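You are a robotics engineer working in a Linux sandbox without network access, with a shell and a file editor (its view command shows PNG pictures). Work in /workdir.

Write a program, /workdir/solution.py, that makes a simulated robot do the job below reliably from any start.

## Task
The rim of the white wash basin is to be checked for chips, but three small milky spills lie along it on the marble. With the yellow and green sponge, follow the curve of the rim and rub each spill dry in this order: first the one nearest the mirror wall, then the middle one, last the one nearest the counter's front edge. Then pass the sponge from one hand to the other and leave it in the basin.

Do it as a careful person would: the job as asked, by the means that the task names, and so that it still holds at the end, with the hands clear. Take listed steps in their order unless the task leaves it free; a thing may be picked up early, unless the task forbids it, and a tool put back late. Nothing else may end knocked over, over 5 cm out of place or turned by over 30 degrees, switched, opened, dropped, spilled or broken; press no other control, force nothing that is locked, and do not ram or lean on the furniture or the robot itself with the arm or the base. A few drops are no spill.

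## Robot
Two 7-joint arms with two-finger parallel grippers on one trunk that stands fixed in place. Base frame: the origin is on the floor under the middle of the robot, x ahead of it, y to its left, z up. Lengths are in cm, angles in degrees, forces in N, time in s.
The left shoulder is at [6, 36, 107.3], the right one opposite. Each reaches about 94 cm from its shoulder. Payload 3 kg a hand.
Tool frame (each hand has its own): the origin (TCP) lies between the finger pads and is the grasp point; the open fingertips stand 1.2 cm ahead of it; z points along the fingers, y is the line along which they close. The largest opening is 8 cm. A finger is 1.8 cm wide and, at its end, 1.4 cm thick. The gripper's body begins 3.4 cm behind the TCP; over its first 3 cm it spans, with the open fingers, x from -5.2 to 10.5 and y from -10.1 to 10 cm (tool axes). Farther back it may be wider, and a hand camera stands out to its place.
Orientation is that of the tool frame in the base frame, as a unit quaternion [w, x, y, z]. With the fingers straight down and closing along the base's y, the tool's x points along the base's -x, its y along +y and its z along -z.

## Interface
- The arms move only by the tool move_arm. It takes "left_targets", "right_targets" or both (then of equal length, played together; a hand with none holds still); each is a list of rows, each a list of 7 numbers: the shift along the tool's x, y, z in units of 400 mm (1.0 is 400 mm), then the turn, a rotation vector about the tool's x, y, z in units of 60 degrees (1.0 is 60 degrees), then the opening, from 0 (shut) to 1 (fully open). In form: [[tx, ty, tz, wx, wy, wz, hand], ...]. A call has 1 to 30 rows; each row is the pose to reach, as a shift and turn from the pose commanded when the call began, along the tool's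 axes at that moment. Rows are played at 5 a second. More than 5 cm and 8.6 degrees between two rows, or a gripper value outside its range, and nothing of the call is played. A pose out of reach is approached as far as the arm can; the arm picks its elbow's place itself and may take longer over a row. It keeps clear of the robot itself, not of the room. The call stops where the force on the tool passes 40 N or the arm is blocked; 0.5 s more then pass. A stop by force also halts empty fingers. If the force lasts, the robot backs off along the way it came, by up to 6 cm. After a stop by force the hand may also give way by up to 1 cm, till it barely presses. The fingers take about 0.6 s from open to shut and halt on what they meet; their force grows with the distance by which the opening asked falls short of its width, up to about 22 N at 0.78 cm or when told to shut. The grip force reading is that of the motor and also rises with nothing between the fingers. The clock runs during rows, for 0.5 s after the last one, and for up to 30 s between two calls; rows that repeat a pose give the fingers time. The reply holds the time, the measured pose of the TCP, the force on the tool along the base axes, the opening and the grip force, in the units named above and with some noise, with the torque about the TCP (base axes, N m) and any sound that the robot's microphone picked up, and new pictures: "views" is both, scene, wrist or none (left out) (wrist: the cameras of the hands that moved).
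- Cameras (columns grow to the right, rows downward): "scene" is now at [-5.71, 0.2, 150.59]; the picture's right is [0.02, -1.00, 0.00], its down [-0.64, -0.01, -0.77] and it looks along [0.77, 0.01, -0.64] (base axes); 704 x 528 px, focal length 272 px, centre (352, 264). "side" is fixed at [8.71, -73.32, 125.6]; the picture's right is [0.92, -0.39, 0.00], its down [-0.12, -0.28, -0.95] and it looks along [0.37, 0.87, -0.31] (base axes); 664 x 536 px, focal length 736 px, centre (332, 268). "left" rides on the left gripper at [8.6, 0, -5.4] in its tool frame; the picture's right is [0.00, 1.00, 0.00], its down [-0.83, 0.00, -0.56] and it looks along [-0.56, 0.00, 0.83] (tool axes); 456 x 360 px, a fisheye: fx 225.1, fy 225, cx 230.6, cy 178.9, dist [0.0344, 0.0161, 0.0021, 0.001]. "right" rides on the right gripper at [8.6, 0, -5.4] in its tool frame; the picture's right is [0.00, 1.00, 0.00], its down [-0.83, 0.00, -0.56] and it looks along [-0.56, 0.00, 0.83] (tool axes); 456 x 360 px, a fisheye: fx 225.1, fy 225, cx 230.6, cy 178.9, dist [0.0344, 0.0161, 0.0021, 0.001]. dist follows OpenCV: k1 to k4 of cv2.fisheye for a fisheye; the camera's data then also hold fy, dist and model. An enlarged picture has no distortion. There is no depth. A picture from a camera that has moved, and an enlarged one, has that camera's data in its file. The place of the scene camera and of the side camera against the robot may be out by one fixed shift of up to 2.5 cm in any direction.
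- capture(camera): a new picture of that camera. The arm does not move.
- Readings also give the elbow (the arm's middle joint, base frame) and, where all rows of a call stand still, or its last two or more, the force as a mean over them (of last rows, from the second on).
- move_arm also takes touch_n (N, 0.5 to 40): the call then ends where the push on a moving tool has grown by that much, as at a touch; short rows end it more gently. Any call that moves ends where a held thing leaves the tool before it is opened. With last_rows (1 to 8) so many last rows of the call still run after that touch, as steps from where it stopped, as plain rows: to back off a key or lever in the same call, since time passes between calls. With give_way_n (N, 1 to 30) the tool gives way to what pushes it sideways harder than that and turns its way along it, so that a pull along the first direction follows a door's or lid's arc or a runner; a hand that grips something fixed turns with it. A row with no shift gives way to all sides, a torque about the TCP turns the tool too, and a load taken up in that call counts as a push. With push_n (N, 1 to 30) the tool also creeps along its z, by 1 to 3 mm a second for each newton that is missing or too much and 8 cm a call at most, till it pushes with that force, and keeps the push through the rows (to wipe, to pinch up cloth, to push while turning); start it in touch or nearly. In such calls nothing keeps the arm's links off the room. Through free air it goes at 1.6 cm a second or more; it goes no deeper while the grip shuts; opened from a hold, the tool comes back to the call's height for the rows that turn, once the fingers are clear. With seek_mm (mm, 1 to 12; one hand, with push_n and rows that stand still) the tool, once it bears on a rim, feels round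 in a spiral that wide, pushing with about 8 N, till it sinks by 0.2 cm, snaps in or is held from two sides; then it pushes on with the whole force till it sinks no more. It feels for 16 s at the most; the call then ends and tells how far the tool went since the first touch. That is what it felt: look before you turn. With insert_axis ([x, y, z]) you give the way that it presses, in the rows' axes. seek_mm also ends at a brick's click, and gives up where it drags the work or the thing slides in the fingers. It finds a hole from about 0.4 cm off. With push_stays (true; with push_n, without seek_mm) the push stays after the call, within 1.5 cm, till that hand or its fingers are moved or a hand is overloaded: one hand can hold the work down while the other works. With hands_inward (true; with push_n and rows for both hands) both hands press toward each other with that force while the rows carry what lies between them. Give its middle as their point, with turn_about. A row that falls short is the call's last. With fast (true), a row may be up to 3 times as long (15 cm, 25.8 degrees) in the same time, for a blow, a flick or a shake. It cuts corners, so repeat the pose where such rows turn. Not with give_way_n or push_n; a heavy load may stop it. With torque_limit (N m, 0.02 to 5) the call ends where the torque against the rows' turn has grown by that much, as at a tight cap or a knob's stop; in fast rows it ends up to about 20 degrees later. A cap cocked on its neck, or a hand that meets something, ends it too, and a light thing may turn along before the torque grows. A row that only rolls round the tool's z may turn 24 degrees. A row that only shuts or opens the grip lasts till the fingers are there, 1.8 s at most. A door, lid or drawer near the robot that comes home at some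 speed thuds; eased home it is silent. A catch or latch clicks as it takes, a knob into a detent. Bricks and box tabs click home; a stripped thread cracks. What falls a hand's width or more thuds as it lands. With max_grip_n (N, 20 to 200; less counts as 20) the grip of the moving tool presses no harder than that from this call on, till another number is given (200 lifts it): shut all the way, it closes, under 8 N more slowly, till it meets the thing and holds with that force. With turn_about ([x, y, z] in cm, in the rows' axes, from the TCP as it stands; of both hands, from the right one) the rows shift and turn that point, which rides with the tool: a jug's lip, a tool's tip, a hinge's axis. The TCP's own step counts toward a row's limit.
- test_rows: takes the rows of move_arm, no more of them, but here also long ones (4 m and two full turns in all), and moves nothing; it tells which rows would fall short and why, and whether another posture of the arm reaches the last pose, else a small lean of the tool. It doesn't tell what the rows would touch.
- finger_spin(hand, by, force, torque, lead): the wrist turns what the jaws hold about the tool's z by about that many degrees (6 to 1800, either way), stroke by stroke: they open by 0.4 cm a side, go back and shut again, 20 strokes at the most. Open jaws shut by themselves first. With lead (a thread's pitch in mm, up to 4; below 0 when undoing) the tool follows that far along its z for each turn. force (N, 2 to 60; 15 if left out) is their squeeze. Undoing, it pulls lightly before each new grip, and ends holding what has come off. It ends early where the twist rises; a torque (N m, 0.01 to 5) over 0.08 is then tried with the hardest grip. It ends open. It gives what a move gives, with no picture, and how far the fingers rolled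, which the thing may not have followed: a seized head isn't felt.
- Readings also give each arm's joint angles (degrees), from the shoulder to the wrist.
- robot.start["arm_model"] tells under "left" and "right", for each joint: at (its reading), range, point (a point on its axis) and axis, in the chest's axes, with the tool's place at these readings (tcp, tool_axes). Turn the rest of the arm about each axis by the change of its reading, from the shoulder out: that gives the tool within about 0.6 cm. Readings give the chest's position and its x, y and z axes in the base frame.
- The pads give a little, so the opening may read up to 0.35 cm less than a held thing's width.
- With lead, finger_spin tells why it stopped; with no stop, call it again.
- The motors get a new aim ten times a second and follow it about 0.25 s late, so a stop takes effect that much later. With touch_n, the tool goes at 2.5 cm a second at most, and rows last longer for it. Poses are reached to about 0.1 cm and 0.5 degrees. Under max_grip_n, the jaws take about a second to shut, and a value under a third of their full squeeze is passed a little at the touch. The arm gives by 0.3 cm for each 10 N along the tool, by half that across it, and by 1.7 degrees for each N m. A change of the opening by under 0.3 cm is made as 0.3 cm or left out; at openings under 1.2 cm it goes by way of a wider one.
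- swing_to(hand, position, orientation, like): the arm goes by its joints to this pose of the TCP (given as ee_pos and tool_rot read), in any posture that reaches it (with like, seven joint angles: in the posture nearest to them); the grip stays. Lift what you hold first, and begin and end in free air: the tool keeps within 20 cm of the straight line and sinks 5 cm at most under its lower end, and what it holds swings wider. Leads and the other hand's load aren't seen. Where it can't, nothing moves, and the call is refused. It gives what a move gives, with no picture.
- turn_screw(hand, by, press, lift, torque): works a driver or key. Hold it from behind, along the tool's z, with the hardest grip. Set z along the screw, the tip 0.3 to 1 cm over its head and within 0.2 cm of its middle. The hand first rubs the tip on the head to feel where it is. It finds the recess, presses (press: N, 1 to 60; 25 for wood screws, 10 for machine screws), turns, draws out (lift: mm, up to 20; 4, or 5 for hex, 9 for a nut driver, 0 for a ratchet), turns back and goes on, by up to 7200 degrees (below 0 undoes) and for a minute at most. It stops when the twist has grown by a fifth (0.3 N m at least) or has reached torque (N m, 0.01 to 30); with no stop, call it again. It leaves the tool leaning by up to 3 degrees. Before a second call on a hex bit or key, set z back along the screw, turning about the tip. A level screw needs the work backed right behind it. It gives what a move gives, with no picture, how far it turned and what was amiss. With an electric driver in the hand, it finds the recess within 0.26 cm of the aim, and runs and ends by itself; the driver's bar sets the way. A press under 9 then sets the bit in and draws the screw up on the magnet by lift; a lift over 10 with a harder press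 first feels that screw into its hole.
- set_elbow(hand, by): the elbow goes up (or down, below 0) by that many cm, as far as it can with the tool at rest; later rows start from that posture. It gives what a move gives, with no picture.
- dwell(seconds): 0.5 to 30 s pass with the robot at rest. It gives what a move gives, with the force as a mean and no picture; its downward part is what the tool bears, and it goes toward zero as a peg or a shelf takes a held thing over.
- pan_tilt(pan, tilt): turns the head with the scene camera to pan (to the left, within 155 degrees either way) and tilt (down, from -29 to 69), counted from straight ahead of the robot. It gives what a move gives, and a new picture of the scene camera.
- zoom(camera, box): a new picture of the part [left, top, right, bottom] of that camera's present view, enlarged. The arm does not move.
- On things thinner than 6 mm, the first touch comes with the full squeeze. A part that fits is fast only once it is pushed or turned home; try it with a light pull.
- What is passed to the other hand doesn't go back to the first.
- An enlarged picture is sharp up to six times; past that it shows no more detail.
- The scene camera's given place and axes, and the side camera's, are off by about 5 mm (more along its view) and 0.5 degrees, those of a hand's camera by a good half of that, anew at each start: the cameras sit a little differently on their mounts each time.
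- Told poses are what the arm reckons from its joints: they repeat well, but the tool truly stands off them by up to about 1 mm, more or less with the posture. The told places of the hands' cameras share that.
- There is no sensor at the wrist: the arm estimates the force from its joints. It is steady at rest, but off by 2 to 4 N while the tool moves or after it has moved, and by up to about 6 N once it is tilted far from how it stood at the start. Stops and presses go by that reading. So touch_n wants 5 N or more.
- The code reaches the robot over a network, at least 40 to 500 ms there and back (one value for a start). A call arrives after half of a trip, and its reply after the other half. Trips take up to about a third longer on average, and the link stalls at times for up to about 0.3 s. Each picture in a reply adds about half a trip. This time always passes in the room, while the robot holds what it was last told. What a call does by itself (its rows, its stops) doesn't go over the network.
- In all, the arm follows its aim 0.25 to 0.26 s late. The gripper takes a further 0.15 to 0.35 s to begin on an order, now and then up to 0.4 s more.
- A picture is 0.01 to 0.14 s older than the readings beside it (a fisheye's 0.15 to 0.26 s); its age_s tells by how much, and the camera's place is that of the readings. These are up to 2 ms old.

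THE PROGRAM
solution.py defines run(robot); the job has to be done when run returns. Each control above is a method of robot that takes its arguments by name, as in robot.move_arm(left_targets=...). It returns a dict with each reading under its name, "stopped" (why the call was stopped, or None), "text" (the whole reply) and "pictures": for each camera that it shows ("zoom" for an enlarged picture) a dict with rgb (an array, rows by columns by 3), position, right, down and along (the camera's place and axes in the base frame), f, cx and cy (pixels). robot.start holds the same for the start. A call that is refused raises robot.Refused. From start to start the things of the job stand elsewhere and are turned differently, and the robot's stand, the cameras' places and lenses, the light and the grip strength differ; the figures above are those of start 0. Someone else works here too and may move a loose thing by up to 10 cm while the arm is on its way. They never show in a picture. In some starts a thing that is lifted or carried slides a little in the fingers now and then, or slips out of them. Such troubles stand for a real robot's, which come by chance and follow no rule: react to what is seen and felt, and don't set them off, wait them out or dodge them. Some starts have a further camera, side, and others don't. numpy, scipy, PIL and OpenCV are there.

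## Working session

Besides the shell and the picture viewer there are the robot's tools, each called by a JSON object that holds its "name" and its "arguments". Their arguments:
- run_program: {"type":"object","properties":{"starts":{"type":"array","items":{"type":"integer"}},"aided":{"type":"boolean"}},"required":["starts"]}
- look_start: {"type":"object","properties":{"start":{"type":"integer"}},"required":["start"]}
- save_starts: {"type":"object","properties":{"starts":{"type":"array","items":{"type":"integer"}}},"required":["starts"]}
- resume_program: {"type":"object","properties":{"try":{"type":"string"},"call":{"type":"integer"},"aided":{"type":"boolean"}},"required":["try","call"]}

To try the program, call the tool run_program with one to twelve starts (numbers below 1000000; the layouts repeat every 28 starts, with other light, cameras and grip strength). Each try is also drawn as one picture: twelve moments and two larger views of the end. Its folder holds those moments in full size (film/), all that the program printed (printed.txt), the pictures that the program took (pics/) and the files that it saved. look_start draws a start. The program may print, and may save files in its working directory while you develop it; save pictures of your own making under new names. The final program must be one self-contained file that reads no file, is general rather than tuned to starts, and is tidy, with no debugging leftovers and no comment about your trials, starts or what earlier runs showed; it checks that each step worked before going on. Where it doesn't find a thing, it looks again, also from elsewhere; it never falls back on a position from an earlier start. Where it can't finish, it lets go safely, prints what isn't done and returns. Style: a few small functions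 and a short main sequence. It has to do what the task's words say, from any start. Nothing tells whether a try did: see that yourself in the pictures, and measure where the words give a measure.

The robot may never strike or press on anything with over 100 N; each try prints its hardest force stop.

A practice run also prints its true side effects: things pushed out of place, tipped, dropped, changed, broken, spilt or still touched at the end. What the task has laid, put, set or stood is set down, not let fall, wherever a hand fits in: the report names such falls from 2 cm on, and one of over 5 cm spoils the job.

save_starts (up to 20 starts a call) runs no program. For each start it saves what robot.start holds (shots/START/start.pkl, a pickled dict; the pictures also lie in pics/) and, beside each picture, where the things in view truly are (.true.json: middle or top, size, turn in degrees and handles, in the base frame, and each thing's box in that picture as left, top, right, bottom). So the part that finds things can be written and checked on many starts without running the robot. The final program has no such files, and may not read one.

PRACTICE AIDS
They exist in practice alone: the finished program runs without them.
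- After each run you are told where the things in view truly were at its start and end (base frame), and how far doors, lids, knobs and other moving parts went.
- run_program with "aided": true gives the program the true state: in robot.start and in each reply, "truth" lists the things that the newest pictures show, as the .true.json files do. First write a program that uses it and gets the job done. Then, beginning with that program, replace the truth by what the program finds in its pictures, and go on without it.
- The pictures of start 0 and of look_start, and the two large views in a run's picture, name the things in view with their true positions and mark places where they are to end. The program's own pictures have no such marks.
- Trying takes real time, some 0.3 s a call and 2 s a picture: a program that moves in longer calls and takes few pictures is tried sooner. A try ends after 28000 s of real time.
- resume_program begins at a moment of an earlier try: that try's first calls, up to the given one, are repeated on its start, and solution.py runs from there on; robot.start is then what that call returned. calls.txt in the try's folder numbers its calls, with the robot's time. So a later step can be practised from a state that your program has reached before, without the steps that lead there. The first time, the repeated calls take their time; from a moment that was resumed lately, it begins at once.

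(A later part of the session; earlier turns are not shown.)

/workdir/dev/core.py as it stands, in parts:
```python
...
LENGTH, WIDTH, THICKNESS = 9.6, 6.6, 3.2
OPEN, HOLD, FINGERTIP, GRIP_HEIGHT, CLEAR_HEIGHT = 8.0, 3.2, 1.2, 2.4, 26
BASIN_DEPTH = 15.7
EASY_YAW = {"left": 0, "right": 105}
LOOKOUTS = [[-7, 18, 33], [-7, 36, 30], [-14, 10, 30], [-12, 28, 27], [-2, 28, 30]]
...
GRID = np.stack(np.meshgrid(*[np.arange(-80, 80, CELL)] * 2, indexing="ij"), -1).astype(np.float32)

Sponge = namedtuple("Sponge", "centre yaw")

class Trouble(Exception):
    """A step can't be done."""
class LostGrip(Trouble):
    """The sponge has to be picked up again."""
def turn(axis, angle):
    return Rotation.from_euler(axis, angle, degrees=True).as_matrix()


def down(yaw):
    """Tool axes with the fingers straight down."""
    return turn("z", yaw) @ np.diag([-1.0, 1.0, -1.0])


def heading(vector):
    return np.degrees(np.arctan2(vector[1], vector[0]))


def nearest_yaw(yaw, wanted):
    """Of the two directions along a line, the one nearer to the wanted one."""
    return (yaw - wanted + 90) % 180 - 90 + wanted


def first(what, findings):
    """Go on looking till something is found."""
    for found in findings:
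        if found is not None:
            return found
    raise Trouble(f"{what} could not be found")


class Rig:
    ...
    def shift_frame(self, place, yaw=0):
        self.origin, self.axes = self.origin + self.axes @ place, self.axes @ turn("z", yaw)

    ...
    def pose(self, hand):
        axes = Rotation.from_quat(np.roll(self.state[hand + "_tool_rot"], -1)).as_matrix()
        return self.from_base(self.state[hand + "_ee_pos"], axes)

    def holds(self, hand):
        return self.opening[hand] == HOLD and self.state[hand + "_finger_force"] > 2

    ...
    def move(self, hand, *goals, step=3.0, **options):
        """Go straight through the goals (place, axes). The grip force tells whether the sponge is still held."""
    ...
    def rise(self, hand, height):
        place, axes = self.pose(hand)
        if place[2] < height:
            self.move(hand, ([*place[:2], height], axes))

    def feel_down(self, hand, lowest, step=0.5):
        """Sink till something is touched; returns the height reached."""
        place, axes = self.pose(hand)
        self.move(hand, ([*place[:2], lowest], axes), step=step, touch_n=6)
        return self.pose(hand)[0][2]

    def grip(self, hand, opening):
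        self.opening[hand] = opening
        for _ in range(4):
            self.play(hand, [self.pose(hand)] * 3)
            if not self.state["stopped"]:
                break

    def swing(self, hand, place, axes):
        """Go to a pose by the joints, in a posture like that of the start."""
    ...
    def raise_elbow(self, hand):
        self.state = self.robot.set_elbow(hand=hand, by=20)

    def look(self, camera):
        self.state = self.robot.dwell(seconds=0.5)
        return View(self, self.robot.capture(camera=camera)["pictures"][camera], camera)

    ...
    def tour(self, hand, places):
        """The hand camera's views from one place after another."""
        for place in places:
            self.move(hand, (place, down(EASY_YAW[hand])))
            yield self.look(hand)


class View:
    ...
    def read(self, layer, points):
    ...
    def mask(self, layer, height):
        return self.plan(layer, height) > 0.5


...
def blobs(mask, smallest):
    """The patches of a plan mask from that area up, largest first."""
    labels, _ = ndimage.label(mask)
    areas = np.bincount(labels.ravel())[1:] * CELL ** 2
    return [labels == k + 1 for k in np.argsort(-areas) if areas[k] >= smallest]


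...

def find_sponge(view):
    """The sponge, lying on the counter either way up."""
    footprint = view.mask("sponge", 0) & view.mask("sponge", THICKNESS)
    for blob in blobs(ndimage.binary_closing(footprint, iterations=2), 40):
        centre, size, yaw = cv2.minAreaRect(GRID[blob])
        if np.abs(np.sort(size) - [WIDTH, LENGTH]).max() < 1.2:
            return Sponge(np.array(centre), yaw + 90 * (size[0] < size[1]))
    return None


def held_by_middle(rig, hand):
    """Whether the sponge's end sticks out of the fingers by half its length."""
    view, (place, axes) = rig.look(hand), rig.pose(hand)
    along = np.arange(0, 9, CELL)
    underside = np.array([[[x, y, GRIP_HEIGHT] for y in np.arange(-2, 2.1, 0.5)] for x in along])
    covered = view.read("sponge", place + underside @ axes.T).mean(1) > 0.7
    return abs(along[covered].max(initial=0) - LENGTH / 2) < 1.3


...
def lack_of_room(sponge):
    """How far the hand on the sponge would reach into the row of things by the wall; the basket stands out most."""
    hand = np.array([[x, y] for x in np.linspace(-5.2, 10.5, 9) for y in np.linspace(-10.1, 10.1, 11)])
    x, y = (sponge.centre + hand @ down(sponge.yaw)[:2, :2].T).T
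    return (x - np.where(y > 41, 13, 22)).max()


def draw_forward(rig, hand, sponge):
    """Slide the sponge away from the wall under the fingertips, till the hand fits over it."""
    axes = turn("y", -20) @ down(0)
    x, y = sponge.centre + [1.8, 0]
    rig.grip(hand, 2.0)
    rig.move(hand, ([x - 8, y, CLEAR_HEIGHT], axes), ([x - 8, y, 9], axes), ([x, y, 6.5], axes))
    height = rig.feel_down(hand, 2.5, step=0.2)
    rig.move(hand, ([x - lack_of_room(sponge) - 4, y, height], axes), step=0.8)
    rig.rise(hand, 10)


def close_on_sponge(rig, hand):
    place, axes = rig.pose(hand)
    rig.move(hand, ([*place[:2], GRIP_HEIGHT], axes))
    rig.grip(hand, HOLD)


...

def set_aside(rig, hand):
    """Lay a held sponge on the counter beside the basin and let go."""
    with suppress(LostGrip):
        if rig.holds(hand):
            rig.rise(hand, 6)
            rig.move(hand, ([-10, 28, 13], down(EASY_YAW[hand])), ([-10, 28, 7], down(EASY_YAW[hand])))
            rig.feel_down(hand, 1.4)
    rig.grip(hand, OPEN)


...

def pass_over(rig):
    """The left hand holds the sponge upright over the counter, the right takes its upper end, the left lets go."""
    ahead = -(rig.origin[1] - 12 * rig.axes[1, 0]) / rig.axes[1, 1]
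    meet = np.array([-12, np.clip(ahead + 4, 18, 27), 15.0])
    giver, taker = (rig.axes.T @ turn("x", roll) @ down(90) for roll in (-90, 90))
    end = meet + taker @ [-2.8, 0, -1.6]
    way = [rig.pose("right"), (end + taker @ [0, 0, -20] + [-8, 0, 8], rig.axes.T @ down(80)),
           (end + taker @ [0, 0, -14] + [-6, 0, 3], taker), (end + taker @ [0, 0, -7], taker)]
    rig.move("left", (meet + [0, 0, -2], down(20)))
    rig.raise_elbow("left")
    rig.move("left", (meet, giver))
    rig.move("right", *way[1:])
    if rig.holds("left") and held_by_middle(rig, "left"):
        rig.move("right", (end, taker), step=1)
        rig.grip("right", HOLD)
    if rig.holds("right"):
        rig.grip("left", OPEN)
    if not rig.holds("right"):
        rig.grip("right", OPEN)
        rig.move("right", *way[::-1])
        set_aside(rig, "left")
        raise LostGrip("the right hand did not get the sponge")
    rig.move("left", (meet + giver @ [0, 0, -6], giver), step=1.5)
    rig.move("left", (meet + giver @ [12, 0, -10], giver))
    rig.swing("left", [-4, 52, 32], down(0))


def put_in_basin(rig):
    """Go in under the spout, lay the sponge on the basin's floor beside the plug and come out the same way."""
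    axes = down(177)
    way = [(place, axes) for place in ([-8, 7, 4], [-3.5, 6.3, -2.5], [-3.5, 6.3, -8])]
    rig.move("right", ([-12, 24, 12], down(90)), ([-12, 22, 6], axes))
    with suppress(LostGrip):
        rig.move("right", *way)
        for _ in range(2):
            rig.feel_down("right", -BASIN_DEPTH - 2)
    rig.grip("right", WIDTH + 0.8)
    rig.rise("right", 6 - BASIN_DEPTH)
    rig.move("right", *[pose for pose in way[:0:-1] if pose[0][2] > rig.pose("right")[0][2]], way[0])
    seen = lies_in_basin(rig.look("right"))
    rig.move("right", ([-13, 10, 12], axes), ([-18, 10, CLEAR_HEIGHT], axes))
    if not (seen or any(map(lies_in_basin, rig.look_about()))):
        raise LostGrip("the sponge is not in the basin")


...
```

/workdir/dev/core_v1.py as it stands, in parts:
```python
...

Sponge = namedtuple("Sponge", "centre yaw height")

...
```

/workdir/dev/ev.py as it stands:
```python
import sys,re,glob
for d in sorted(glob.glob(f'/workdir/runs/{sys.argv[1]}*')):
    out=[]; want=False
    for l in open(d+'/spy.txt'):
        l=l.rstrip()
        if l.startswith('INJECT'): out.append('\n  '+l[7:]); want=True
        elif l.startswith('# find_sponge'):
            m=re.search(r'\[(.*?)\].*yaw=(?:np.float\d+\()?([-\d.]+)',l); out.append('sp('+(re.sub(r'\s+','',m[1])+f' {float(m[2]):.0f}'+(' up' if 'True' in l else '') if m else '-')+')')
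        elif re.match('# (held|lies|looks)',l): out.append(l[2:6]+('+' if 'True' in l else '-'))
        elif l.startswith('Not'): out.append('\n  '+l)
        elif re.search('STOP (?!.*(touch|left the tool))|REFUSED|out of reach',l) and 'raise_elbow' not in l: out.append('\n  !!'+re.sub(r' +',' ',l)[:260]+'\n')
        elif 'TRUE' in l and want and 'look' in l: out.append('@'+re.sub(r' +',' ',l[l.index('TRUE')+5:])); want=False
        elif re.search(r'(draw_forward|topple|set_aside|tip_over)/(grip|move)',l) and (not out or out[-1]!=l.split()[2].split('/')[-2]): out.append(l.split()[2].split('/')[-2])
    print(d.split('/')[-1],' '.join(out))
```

```bash
cd /workdir && python3 - <<'E'
s=open('dev/core.py').read()
def rep(a,b):
    global s
    assert s.count(a)==1,(s.count(a),a)
    s=s.replace(a,b)
def between(a,b,new):
    global s
    i=s.index(a); j=s.index(b,i); s=s[:i]+new+s[j:]
rep('namedtuple("Sponge", "centre yaw")','namedtuple("Sponge", "centre yaw height")')
between('def find_sponge','def held_by_middle','''def find_sponge(view):
    """The sponge on the counter: flat either way up, on its edge or on its end."""
    for height, *sides in ((THICKNESS, WIDTH, LENGTH), (WIDTH, THICKNESS, LENGTH), (LENGTH, THICKNESS, WIDTH)):
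        footprint = view.mask("sponge", 0) & view.mask("sponge", height)
        for blob in blobs(ndimage.binary_closing(footprint, iterations=2), 0.6 * np.prod(sides)):
            centre, size, yaw = cv2.minAreaRect(GRID[blob])
            if np.abs(np.sort(size) - sides).max() < 1.2:
                return Sponge(np.array(centre), yaw + 90 * (size[0] < size[1]), height)
    return None


''')
between('def close_on_sponge','def set_aside','''def tip_over(rig, hand, sponge):
    """Lay a standing sponge flat with a push at its top, toward the free part of the counter."""
    push = turn("z", nearest_yaw(sponge.yaw + 90, heading(FREE_SPOT - sponge.centre)))[:, 0]
    top, axes = np.array([*sponge.centre, sponge.height - 1]), rig.pose(hand)[1]
    rig.grip(hand, NARROW)
    rig.move(hand, (top - 6 * push + [0, 0, 4], axes), (top - 6 * push, axes), (top + 3 * push, axes), step=1)


def close_on_sponge(rig, hand):
    place, axes = rig.pose(hand)
    rig.move(hand, ([*place[:2], GRIP_HEIGHT], axes))
    rig.grip(hand, HOLD)


def grasp(rig, hand, sponge):
    """Feel the counter with the fingertips on both sides of the sponge, and take it across its middle."""
    rig.move(hand, ([*sponge.centre, 5.5], down(sponge.yaw)))
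    counter = rig.feel_down(hand, -1, step=0.2) - FINGERTIP
    if abs(counter) > 1.7:
        return False
    rig.shift_frame([0, 0, counter])
    close_on_sponge(rig, hand)
    return rig.holds(hand) and held_by_middle(rig, hand)


def fetch(rig, hand):
    """Pick the sponge up from wherever it is on the counter. It is sought from high up, then again from near."""
    for _ in range(8):
        rig.grip(hand, OPEN)
        rig.rise(hand, CLEAR_HEIGHT)
        far = first("the sponge", map(find_sponge, rig.tour(hand, LOOKOUTS[1:])))
        far = far._replace(yaw=nearest_yaw(far.yaw, EASY_YAW[hand] - 15))
        if lack_of_room(far) > 0:
            draw_forward(rig, hand, far)
            continue
        rig.move(hand, *[([*far.centre, height], down(far.yaw)) for height in (CLEAR_HEIGHT, far.height + 8.5)])
        near = find_sponge(rig.look(hand))
        if near and near.height > THICKNESS:
            tip_over(rig, hand, near)
        elif near and np.linalg.norm(near.centre - far.centre) < 1.5:
            if grasp(rig, hand, near._replace(yaw=nearest_yaw(near.yaw, far.yaw))):
                rig.rise(hand, 5)
                rig.move(hand, ([*np.minimum(near.centre, FREE_SPOT), 5], down(far.yaw)))
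                return
    raise Trouble("the sponge could not be picked up")


''')
rep('rig.grip(hand, 2.0)','rig.grip(hand, NARROW)')
rep('''OPEN, HOLD, FINGERTIP, GRIP_HEIGHT, CLEAR_HEIGHT = 8.0, 3.2, 1.2, 2.4, 26
BASIN_DEPTH = 15.7
''','''OPEN, HOLD, NARROW = 8.0, 3.2, 2.0
FINGERTIP, GRIP_HEIGHT, CLEAR_HEIGHT, BASIN_DEPTH = 1.2, 2.4, 26, 15.7
FREE_SPOT = np.array([-3, 36])
''')
rep('''rig.move(hand, ([-10, 28, 13], down(EASY_YAW[hand])), ([-10, 28, 7], down(EASY_YAW[hand])))''','''rig.move(hand, *[([*FREE_SPOT - 5, height], down(EASY_YAW[hand])) for height in (13, 7)])''')
between('def pass_over','def put_in_basin','''def offer(rig):
    """The left hand holds the sponge upright toward the right, over the counter and near the robot's middle."""
    ahead = -(rig.origin[1] - 12 * rig.axes[1, 0]) / rig.axes[1, 1]
    meet = np.array([-12, np.clip(ahead + 4, 18, 27), 15.0])
    rig.move("left", (meet - [0, 0, 2], down(20)))
    rig.raise_elbow("left")
    rig.move("left", (meet, rig.axes.T @ turn("x", -90) @ down(90)))


def take_over(rig):
    """The right hand takes the sponge's upper end and the left opens. Failing that, the right goes back."""
    axes = rig.axes.T @ turn("x", 90) @ down(90)
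    end = rig.pose("left")[0] + axes @ [-2.8, 0, -1.6]
    way = [rig.pose("right"), (end + axes @ [0, 0, -20] + [-8, 0, 8], rig.axes.T @ down(80)),
           (end + axes @ [0, 0, -14] + [-6, 0, 3], axes), (end + axes @ [0, 0, -7], axes)]
    rig.move("right", *way[1:])
    if rig.holds("left") and held_by_middle(rig, "left"):
        rig.move("right", (end, axes), step=1)
        rig.grip("right", HOLD)
    if rig.holds("right"):
        rig.grip("left", OPEN)
    if not rig.holds("right"):
        rig.grip("right", OPEN)
        rig.move("right", *way[::-1])


def pass_over(rig):
    with suppress(LostGrip):
        offer(rig)
        take_over(rig)
    passed, (place, axes) = rig.holds("right"), rig.pose("left")
    rig.move("left", (place - 6 * axes[:, 2], axes), step=1.5)
    rig.move("left", (place - 10 * axes[:, 2] + [0, 0, 12], axes))
    rig.swing("left", [-4, 52, 32], down(0))
    if not passed:
        set_aside(rig, "left")
        raise LostGrip("the right hand did not get the sponge")


''')
open('dev/core.py','w').write(s)
E
cat > dev/jobs.py <<'E'

_JOBS = {
 0: [('^put_in_basin/move R', 1, 0.1)],
 2: [('offer/move L', 2, 1.0), ('^put_in_basin/move R', 1, 0.5)],
 3: [('take_over/move R', 1, 0.8, 'left'), ('^put_in_basin/move R', 1, 0.8)],
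 7: [('offer/move L', 2, 0.8), ('^put_in_basin/move R', 3, 0.5)],
 5: [('offer/move L', 2, 1.0), ('take_over/move R', 2, 1.0, [-3.5, 0, 0]), ('^put_in_basin/move R', 1, 0.2)],
 12: [('offer/move L', 2, 0.7), ('offer/move L', 4, 0.5), ('^put_in_basin/move R', 1, 0.03)],
}
E
sed -i "s/(' up' if 'True' in l else '')/('' if 'height=3.2' in l else ' up'+l[-4:-1])/" dev/ev.py
cat dev/core.py dev/jobs.py dev/hooks.py > solution.py && python3 -c "import solution"
```

```text
(no output)
```

{"name": "run_program", "arguments": {"starts": [0,2,3,7,5,12], "aided": true}}

```text
start 0: the program ran to its end; ended at 192 s after 115 calls; force stops 0; side effects: none; picture: runs/017_start0/film.png
truly, at the start (base frame, cm): sponge middle [45.7, 25.6, 91.1]; wash basin top [51.5, -21.5, 73.8], turned -180.0 degrees; hair gel tube middle [71.2, 31.4, 101.5], turned -135.0 degrees; basin hot tap middle [75.5, -13.8, 95.9], turned to 0.0 degrees (shut 0.0, open 180.0); herb tonic bottle middle [75.7, 28.5, 97.9], turned -110.0 degrees; deodorant stick middle [71.4, 39.3, 98.5], turned -110.0 degrees; body foam can middle [76.3, 35.0, 100.3], turned -110.0 degrees; basin plug rod middle [75.4, -24.3, 95.8], slid to -0.0 (shut 0.0, open 2.0); mouthwash bottle middle [76.6, 42.5, 100.1], turned -100.0 degrees; lamp lead middle [79.2, 40.0, 138.1]; lace pattern basket middle [75.0, 39.2, 95.9], turned 173.0 degrees; basin cold tap middle [74.7, -34.2, 95.9], turned to 0.0 degrees (shut 0.0, open 180.0); dental floss card middle [71.9, 45.8, 96.8], turned -95.0 degrees; green basin cloth middle [80.8, -21.7, 90.5], its own corners [[81.1, -14.8, 89.6], [80.9, -28.1, 89.6], [78.0, -28.9, 91.2], [77.4, -15.5, 91.0]], 34% lying open; hair wax tin middle [80.4, 14.5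, 92.3], turned -120.0 degrees; ribbed rinse cup middle [79.4, 6.2, 95.8], turned -180.0 degrees
truly, at the end (base frame, cm): sponge middle [48.3, -15.6, 75.6]; wash basin top [51.5, -21.5, 73.8], turned -180.0 degrees; hair gel tube middle [71.2, 31.4, 101.5], turned -135.0 degrees; deodorant stick middle [71.4, 39.3, 98.5], turned -110.0 degrees; body foam can middle [76.3, 35.0, 100.3], turned -110.0 degrees; herb tonic bottle middle [75.7, 28.5, 97.9], turned -110.0 degrees; mouthwash bottle middle [76.6, 42.5, 100.1], turned -100.0 degrees; lace pattern basket middle [75.0, 39.2, 95.9], turned 173.0 degrees; dental floss card middle [71.9, 45.8, 96.8], turned -95.0 degrees; door lever middle [22.6, 59.5, 110.0], turned to -0.0 degrees (shut 0.0, open 35.0); deodorant can middle [78.2, 49.2, 97.1], turned -100.0 degrees; lamp lead middle [76.8, 38.9, 154.2]; lamp lead middle [78.8, 37.0, 154.4]
truly, parts that move: basin hot tap turns from 0 (shut) to 180 (open) degrees: 0 at the start, 0 to 0 on the way, 0 at the end; basin plug rod slides from 0 (shut) to 20 (open) mm: -0 at the start, -0 to -0 on the way, -0 at the end; basin cold tap turns from 0 (shut) to 180 (open) degrees: 0 at the start, 0 to 0 on the way, 0 at the end; door lever turns from 0 (shut) to 35 (open) degrees: -0 at the start, -0 to -0 on the way, -0 at the end; soap pump slides from 0 (shut) to 13 (open) mm: -0 at the start, -0 to -0 on the way, -0 at the end; basin plug slides from 0 (shut) to 8 (open) mm: 8 at the start, 8 to 8 on the way, 8 at the end

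start 2: the program ran to its end; ended at 268 s after 181 calls; force stops 0; side effects: none; picture: runs/017_start2/film.png
truly, at the start (base frame, cm): sponge middle [50.1, 18.1, 91.1]; wash basin top [61.5, -21.5, 73.8], turned -180.0 degrees; hair gel tube middle [81.2, 31.4, 101.5], turned -135.0 degrees; basin cold tap middle [84.7, -34.2, 95.9], turned to 0.0 degrees (shut 0.0, open 180.0); basin plug rod middle [85.4, -24.3, 95.8], slid to -0.0 (shut 0.0, open 2.0); deodorant stick middle [81.4, 39.3, 98.5], turned -110.0 degrees; body foam can middle [86.3, 35.0, 100.3], turned -110.0 degrees; basin hot tap middle [85.5, -13.8, 95.9], turned to 0.0 degrees (shut 0.0, open 180.0); herb tonic bottle middle [85.7, 28.5, 97.9], turned -110.0 degrees; dental floss card middle [81.9, 45.8, 96.8], turned -95.0 degrees; basin plug middle [61.5, -21.5, 74.8], slid to 0.8 (shut 0.0, open 0.8); mouthwash bottle middle [86.6, 42.5, 100.1], turned -100.0 degrees; door lever middle [32.6, 59.5, 110.0], turned to -0.0 degrees (shut 0.0, open 35.0); liquid soap bottle middle [87.9, -45.6, 98.7], turned -125.0 degrees; lace pattern basket middle [85.0, 39.2, 95.9], turned 173.0 degrees; lamp lead middle [89.2, 40.0, 138.1]
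truly, at the end (base frame, cm): sponge middle [49.7, 0.2, 91.1]; wash basin top [61.5, -21.5, 73.8], turned -180.0 degrees; hair gel tube middle [81.2, 31.4, 101.5], turned -135.0 degrees; deodorant stick middle [81.4, 39.3, 98.5], turned -110.0 degrees; body foam can middle [86.3, 35.0, 100.3], turned -110.0 degrees; herb tonic bottle middle [85.7, 28.5, 97.9], turned -110.0 degrees; mouthwash bottle middle [86.6, 42.5, 100.1], turned -100.0 degrees; dental floss card middle [81.9, 45.8, 96.8], turned -95.0 degrees; lace pattern basket middle [85.0, 39.2, 95.9], turned 173.0 degrees; basin hot tap middle [85.5, -13.8, 95.9], turned to 0.0 degrees (shut 0.0, open 180.0); ribbed rinse cup middle [89.4, 6.2, 95.8], turned -180.0 degrees; door lever middle [32.6, 59.5, 110.0], turned to -0.0 degrees (shut 0.0, open 35.0); basin plug middle [61.5, -21.5, 74.8], slid to 0.8 (shut 0.0, open 0.8); deodorant can middle [88.2, 49.2, 97.1], turned -100.0 degrees; hair wax tin middle [90.4, 14.5, 92.3], turned -120.0 degrees; basin plug rod middle [85.4, -24.3, 95.8], slid to -0.0 (shut 0.0, open 2.0)
truly, parts that move: basin cold tap turns from 0 (shut) to 180 (open) degrees: 0 at the start, 0 to 0 on the way, 0 at the end; basin plug rod slides from 0 (shut) to 20 (open) mm: -0 at the start, -0 to -0 on the way, -0 at the end; basin hot tap turns from 0 (shut) to 180 (open) degrees: 0 at the start, 0 to 0 on the way, 0 at the end; basin plug slides from 0 (shut) to 8 (open) mm: 8 at the start, 8 to 8 on the way, 8 at the end; door lever turns from 0 (shut) to 35 (open) degrees: -0 at the start, -0 to -0 on the way, -0 at the end; soap pump slides from 0 (shut) to 13 (open) mm: -0 at the start, -0 to -0 on the way, -0 at the end; washing machine power key slides from 0 (shut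) to 4 (open) mm: -0 at the start, -0 to -0 on the way, -0 at the end; washing machine half load key slides from 0 (shut) to 4 (open) mm: -0 at the start, -0 to -0 on the way, -0 at the end
Not done: the sponge in the basin (the sponge could not be picked up)

start 3: the program ran to its end; ended at 369 s after 179 calls; force stops 0; side effects: none; picture: runs/017_start3/film.png
truly, at the start (base frame, cm): sponge middle [52.8, 24.4, 91.1]; wash basin top [56.5, -21.5, 73.8], turned 180.0 degrees; hair gel tube middle [76.2, 31.4, 101.5], turned -135.0 degrees; basin hot tap middle [80.5, -13.8, 95.9], turned to 0.0 degrees (shut 0.0, open 180.0); basin plug rod middle [80.4, -24.3, 95.8], slid to -0.0 (shut 0.0, open 2.0); deodorant stick middle [76.4, 39.3, 98.5], turned -110.0 degrees; door lever middle [27.6, 59.5, 110.0], turned to -0.0 degrees (shut 0.0, open 35.0); basin cold tap middle [79.7, -34.2, 95.9], turned to 0.0 degrees (shut 0.0, open 180.0); herb tonic bottle middle [80.7, 28.5, 97.9], turned -110.0 degrees; body foam can middle [81.3, 35.0, 100.3], turned -110.0 degrees; basin plug middle [56.5, -21.5, 74.8], slid to 0.8 (shut 0.0, open 0.8); dental floss card middle [77.0, 45.8, 96.8], turned -95.0 degrees; lace pattern basket middle [80.0, 39.2, 95.9], turned 173.0 degrees; mouthwash bottle middle [81.6, 42.5, 100.1], turned -100.0 degrees; green basin cloth middle [85.8, -21.7, 90.5], its own corners [[86.1, -14.8, 89.6], [85.9, -28.1, 89.6], [83.0, -28.9, 91.2], [82.3, -15.6, 91.0]], 34% lying open; soap pump middle [82.5, -45.3, 110.3], slid to -0.0 (shut 0.0, open 1.3)
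truly, at the end (base frame, cm): sponge middle [53.6, -14.7, 75.7]; wash basin top [56.5, -21.5, 73.8], turned 180.0 degrees; hair gel tube middle [76.2, 31.4, 101.5], turned -135.0 degrees; deodorant stick middle [76.4, 39.3, 98.5], turned -110.0 degrees; body foam can middle [81.3, 35.0, 100.3], turned -110.0 degrees; herb tonic bottle middle [80.7, 28.5, 97.9], turned -110.0 degrees; mouthwash bottle middle [81.6, 42.5, 100.1], turned -100.0 degrees; dental floss card middle [77.0, 45.8, 96.8], turned -95.0 degrees; lace pattern basket middle [80.0, 39.2, 95.9], turned 173.0 degrees; door lever middle [27.6, 59.5, 110.0], turned to -0.0 degrees (shut 0.0, open 35.0); deodorant can middle [83.3, 49.1, 97.1], turned -100.0 degrees; lamp lead middle [81.9, 38.9, 154.2]; lamp lead middle [83.8, 36.9, 154.4]
truly, parts that move: basin hot tap turns from 0 (shut) to 180 (open) degrees: 0 at the start, 0 to 0 on the way, 0 at the end; basin plug rod slides from 0 (shut) to 20 (open) mm: -0 at the start, -0 to -0 on the way, -0 at the end; door lever turns from 0 (shut) to 35 (open) degrees: -0 at the start, -0 to -0 on the way, -0 at the end; basin cold tap turns from 0 (shut) to 180 (open) degrees: 0 at the start, 0 to 0 on the way, 0 at the end; basin plug slides from 0 (shut) to 8 (open) mm: 8 at the start, 8 to 8 on the way, 8 at the end; soap pump slides from 0 (shut) to 13 (open) mm: -0 at the start, -0 to -0 on the way, -0 at the end

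start 7: the program ran to its end; ended at 262 s after 148 calls; force stops 0; side effects: none; picture: runs/017_start7/film.png
truly, at the start (base frame, cm): sponge middle [69.7, 26.0, 91.1]; wash basin top [61.5, -21.5, 73.8], turned -180.0 degrees; hair gel tube middle [81.2, 31.4, 101.5], turned -135.0 degrees; deodorant stick middle [81.4, 39.3, 98.5], turned -110.0 degrees; body foam can middle [86.3, 35.0, 100.3], turned -110.0 degrees; herb tonic bottle middle [85.7, 28.5, 97.9], turned -110.0 degrees; lace pattern basket middle [85.0, 39.2, 95.9], turned 173.0 degrees; dental floss card middle [81.9, 45.8, 96.8], turned -95.0 degrees; mouthwash bottle middle [86.6, 42.5, 100.1], turned -100.0 degrees; door lever middle [32.6, 59.5, 110.0], turned to -0.0 degrees (shut 0.0, open 35.0); basin plug middle [61.5, -21.5, 74.8], slid to 0.8 (shut 0.0, open 0.8); deodorant can middle [88.2, 49.2, 97.1], turned -100.0 degrees; basin plug rod middle [85.4, -24.3, 95.8], slid to -0.0 (shut 0.0, open 2.0); basin hot tap middle [85.5, -13.8, 95.9], turned to 0.0 degrees (shut 0.0, open 180.0); basin cold tap middle [84.7, -34.2, 95.9], turned to 0.0 degrees (shut 0.0, open 180.0); hair wax tin middle [90.4, 14.5, 92.3], turned -120.0 degrees
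truly, at the end (base frame, cm): sponge middle [57.7, -14.7, 75.9]; wash basin top [61.5, -21.5, 73.8], turned -180.0 degrees; hair gel tube middle [81.2, 31.4, 101.5], turned -135.0 degrees; deodorant stick middle [81.4, 39.3, 98.5], turned -110.0 degrees; body foam can middle [86.3, 35.0, 100.3], turned -110.0 degrees; herb tonic bottle middle [85.7, 28.5, 97.9], turned -110.0 degrees; mouthwash bottle middle [86.6, 42.5, 100.1], turned -100.0 degrees; dental floss card middle [81.9, 45.8, 96.8], turned -95.0 degrees; lace pattern basket middle [85.0, 39.2, 95.9], turned 173.0 degrees; door lever middle [32.6, 59.5, 110.0], turned to -0.0 degrees (shut 0.0, open 35.0); deodorant can middle [88.2, 49.2, 97.1], turned -100.0 degrees; lamp lead middle [88.8, 37.0, 154.4]
truly, parts that move: door lever turns from 0 (shut) to 35 (open) degrees: -0 at the start, -0 to -0 on the way, -0 at the end; basin plug slides from 0 (shut) to 8 (open) mm: 8 at the start, 8 to 8 on the way, 8 at the end; basin plug rod slides from 0 (shut) to 20 (open) mm: -0 at the start, -0 to -0 on the way, -0 at the end; basin hot tap turns from 0 (shut) to 180 (open) degrees: 0 at the start, 0 to 0 on the way, 0 at the end; basin cold tap turns from 0 (shut) to 180 (open) degrees: 0 at the start, 0 to 0 on the way, 0 at the end; washing machine power key slides from 0 (shut) to 4 (open) mm: -0 at the start, -0 to -0 on the way, -0 at the end; washing machine half load key slides from 0 (shut) to 4 (open) mm: -0 at the start, -0 to -0 on the way, -0 at the end

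start 5: the program ran to its end; ended at 325 s after 169 calls; force stops 0; side effects: none; picture: runs/017_start5/film.png
truly, at the start (base frame, cm): sponge middle [27.5, 53.5, 91.1]; wash basin top [62.2, 24.8, 73.8], turned -135.0 degrees; hair gel tube middle [38.7, 76.1, 101.5], turned -90.0 degrees; ribbed rinse cup middle [62.4, 64.1, 95.8], turned -135.0 degrees; herb tonic bottle middle [43.9, 77.3, 97.9], turned -65.0 degrees; hair wax tin middle [57.2, 70.7, 92.3], turned -75.0 degrees; basin hot tap middle [73.7, 47.2, 95.9], turned to 0.0 degrees (shut 0.0, open 180.0); body foam can middle [39.8, 82.3, 100.3], turned -65.0 degrees; deodorant stick middle [33.3, 81.8, 98.5], turned -65.0 degrees
truly, at the end (base frame, cm): sponge middle [55.9, 26.7, 75.4]; wash basin top [62.2, 24.8, 73.8], turned -135.0 degrees; hair gel tube middle [38.7, 76.1, 101.5], turned -90.0 degrees; deodorant stick middle [33.3, 81.8, 98.5], turned -65.0 degrees; body foam can middle [39.8, 82.3, 100.3], turned -65.0 degrees; herb tonic bottle middle [43.9, 77.3, 97.9], turned -65.0 degrees; mouthwash bottle middle [34.7, 87.8, 100.1], turned -55.0 degrees; lace pattern basket middle [35.9, 84.3, 95.9], turned -142.0 degrees; dental floss card middle [29.0, 86.8, 96.8], turned -50.0 degrees
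truly, parts that move: basin hot tap turns from 0 (shut) to 180 (open) degrees: 0 at the start, 0 to 0 on the way, 0 at the end; basin plug rod slides from 0 (shut) to 20 (open) mm: -0 at the start, -0 to -0 on the way, -0 at the end; basin plug slides from 0 (shut) to 8 (open) mm: 8 at the start, 8 to 8 on the way, 8 at the end; basin cold tap turns from 0 (shut) to 180 (open) degrees: 0 at the start, 0 to 0 on the way, 0 at the end; door lever turns from 0 (shut) to 35 (open) degrees: -0 at the start, -0 to -0 on the way, -0 at the end

start 12: the program ran to its end; ended at 248 s after 142 calls; force stops 0; side effects: none; picture: runs/017_start12/film.png
truly, at the start (base frame, cm): sponge middle [48.7, 27.0, 91.1]; wash basin top [51.5, -21.5, 73.8], turned 180.0 degrees; hair gel tube middle [71.2, 31.4, 101.5], turned -135.0 degrees; deodorant stick middle [71.4, 39.3, 98.5], turned -110.0 degrees; body foam can middle [76.3, 35.0, 100.3], turned -110.0 degrees; herb tonic bottle middle [75.7, 28.5, 97.9], turned -110.0 degrees; mouthwash bottle middle [76.6, 42.5, 100.1], turned -100.0 degrees; lace pattern basket middle [75.0, 39.2, 95.9], turned 173.0 degrees; basin hot tap middle [75.5, -13.8, 95.9], turned to 0.0 degrees (shut 0.0, open 180.0); basin plug rod middle [75.4, -24.3, 95.8], slid to -0.0 (shut 0.0, open 2.0); dental floss card middle [72.0, 45.8, 96.8], turned -95.0 degrees; basin cold tap middle [74.7, -34.2, 95.9], turned to 0.0 degrees (shut 0.0, open 180.0); soap pump middle [77.5, -45.2, 110.3], slid to -0.0 (shut 0.0, open 1.3); hair wax tin middle [80.4, 14.5, 92.3], turned -120.0 degrees; ribbed rinse cup middle [79.4, 6.2, 95.8], turned 180.0 degrees; deodorant can middle [78.3, 49.1, 97.1], turned -100.0 degrees
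truly, at the end (base frame, cm): sponge middle [48.3, -14.4, 75.8]; wash basin top [51.5, -21.5, 73.8], turned 180.0 degrees; hair gel tube middle [71.2, 31.4, 101.5], turned -135.0 degrees; deodorant stick middle [71.4, 39.3, 98.5], turned -110.0 degrees; body foam can middle [76.3, 35.0, 100.3], turned -110.0 degrees; lamp lead middle [79.2, 40.0, 138.1]; herb tonic bottle middle [75.7, 28.5, 97.9], turned -110.0 degrees; mouthwash bottle middle [76.6, 42.5, 100.1], turned -100.0 degrees; dental floss card middle [72.0, 45.8, 96.8], turned -95.0 degrees; lace pattern basket middle [75.0, 39.2, 95.9], turned 173.0 degrees; door lever middle [22.6, 59.5, 110.0], turned to -0.0 degrees (shut 0.0, open 35.0); deodorant can middle [78.3, 49.1, 97.1], turned -100.0 degrees; lamp lead middle [76.9, 38.9, 154.2]
truly, parts that move: basin hot tap turns from 0 (shut) to 180 (open) degrees: 0 at the start, 0 to 0 on the way, 0 at the end; basin plug rod slides from 0 (shut) to 20 (open) mm: -0 at the start, -0 to -0 on the way, -0 at the end; basin cold tap turns from 0 (shut) to 180 (open) degrees: 0 at the start, 0 to 0 on the way, 0 at the end; soap pump slides from 0 (shut) to 13 (open) mm: -0 at the start, -0 to -0 on the way, -0 at the end; door lever turns from 0 (shut) to 35 (open) degrees: -0 at the start, -0 to -0 on the way, -0 at the end; basin plug slides from 0 (shut) to 8 (open) mm: 8 at the start, 8 to 8 on the way, 8 at the end
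```

```bash
cd /workdir && python3 dev/ev.py 017
```

```text
017_start0 sp(-7.16,47.03 140) sp(-7.28,47. 140) held+ look+ look+ look+ held+ 
  ['^put_in_basin/move R', 0, 0.1] @[-11.79 24.84 4.69] yaw 85 top 9.5 sp(-11.33,24.83 171 up9.6) sp(-11.45,24.9 175 up9.6) tip_over sp(-10.95,31.15 86) sp(-11.13,31.11 85) held+ lies+
017_start12 sp(-3.95,47.87 169) sp(-3.86,47.98 167) held+ look+ look+ look+ 
  ['offer/move L', 0, 0.7] set_aside @[-14.41 18.47 1.56] yaw 64 top 3.2 sp(-14.56,19.05 64) sp(-14.92,18.36 63) held+ held+ 
  ['^put_in_basin/move R', 0, 0.03] @[-11.77 23.76 4.69] yaw 88 top 9.5 sp(-11.51,23.27 175 up9.6) sp(-13.,24.15 178 up6.6) tip_over sp(-11.33,29.9 87) sp(-11.42,30.3 87) held+ lies+
017_start2 sp(-12.53,39.19 3) sp(-12.29,39.23 3) held+ look+ look+ look+ 
  ['offer/move L', 0, 1.0] set_aside @[-11.97 24.45 4.63] yaw -86 top 9.4 sp(-12.3,24.4 180 up9.6) sp(-11.24,24.48 4 up6.6) tip_over sp(-12.6,31.1 90) sp(-12.29,31.1 94) held+ held+ 
  ['^put_in_basin/move R', 0, 0.5] @[-12.16 21.35 1.56] yaw -85 top 3.2 sp(-11.13,23.09 96 up9.6) sp(-12.07,21.4 94) sp(-11.13,23.05 94 up9.6) sp(-12.06,21.43 94) sp(-11.14,23.09 95 up9.6) sp(-12.06,21.4 94) sp(-11.09,23.11 94 up9.6) sp(-12.05,21.39 94) sp(-11.19,23.09 96 up9.6) sp(-12.07,21.39 94) sp(-11.17,23.09 95 up9.6) sp(-12.05,21.42 94) sp(-11.14,23.17 94 up9.6) sp(-12.06,21.42 95) sp(-11.12,23.08 96 up9.6) sp(-12.06,21.4 94) 
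  Not done: the sponge in the basin (the sponge could not be picked up)
017_start3 sp(-5.03,45.42 104) sp(-4.44,45.34 104) held+ look+ look+ look+ 
  ['take_over/move R', 0, 0.8, 'left'] set_aside @[-12.11 24.13 4.67] yaw -88 top 9.5 sp(-12.3,24.4 0 up9.6) sp(-12.54,24.47 4 up9.6) tip_over sp(-12.48,30.88 93) sp(-12.07,30.68 92) held+ held+ 
  ['^put_in_basin/move R', 0, 0.8] @[-10.03 21.19 1.59] yaw -52 top 3.2 sp(-9.85,23.2 130 up9.6) sp(-10.07,21.66 129) sp(-9.87,23.17 131 up9.6) sp(-10.05,21.64 129) sp(-9.78,23.27 127 up9.6) sp(-10.,21.67 128) sp(-) sp(-9.91,21.58 128) sp(-10.02,21.64 128) held+ lies+
017_start5 sp(-4.81,44.74 11) sp(-4.71,44.94 13) held+ look+ look+ look+ 
  ['offer/move L', 0, 1.0] set_aside @[-12.57 17.4 4.68] yaw 42 top 9.5 sp(-) sp(-12.8,16.7 135 up9.6) sp(-) sp(-) sp(-12.75,16.75 135 up9.6) sp(-) sp(-) sp(-12.75,16.75 135 up9.6) sp(-13.05,17.45 135 up9.6) tip_over sp(-7.9,21.7 45) sp(-7.69,21.43 43) held+ 
  ['take_over/move R', 0, 1.0, [-3.5, 0, 0]] @[-12.85 17.11 14.69] yaw -44 top 19.7 held+ 
  ['^put_in_basin/move R', 0, 0.2] 
  !!135 t=272.2 fetch/tour/move R n=12 p=[-9.27 29.48 28.32] yaw=93 F=[0.0, -0.4, -1.1] o=8.01 g=0.1 J=[ 82 60 -66 30 75 92 -78] el=[-55. 8. 31.] >> right hand out of reach, approached as far as the arm can: row 8 (row 8: the arm is stretched; short by 1.1 cm and 
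 @[-7.51 23.08 1.59] yaw 42 top 3.2 sp(-) sp(-7.19,23.1 41) 
  !!141 t=281.1 fetch/move R n=16 p=[-11.7 14.68 28.51] yaw=82 F=[0.6, -0.9, -0.6] o=8.01 g=0.1 J=[ 74 59 -70 25 58 110 -77] el=[-54. 4. 32.] >> right hand out of reach, approached as far as the arm can: row 5 (row 5: the arm is stretched; short by 1.6 cm and 6.0 
 sp(-7.22,22.98 42) held+ lies+
017_start7 sp(7.2,47.5 0) sp(7.2,47.6 0) held+ look+ look+ look+ 
  ['offer/move L', 0, 0.8] set_aside @[-20.66 27.32 3.17] yaw -23 top 6.5 sp(-) sp(-20.84,28.18 155) sp(-) sp(-) sp(-20.84,28.24 156) sp(-) sp(-) sp(-20.93,28.15 156) sp(-20.98,27.4 158 up6.6) tip_over sp(-18.25,31.45 158) sp(-18.92,31.56 157) held+ held+ 
  ['^put_in_basin/move R', 0, 0.5] @[ -3.91 6.65 -13.63] yaw -2 top -11.5 lies+
```

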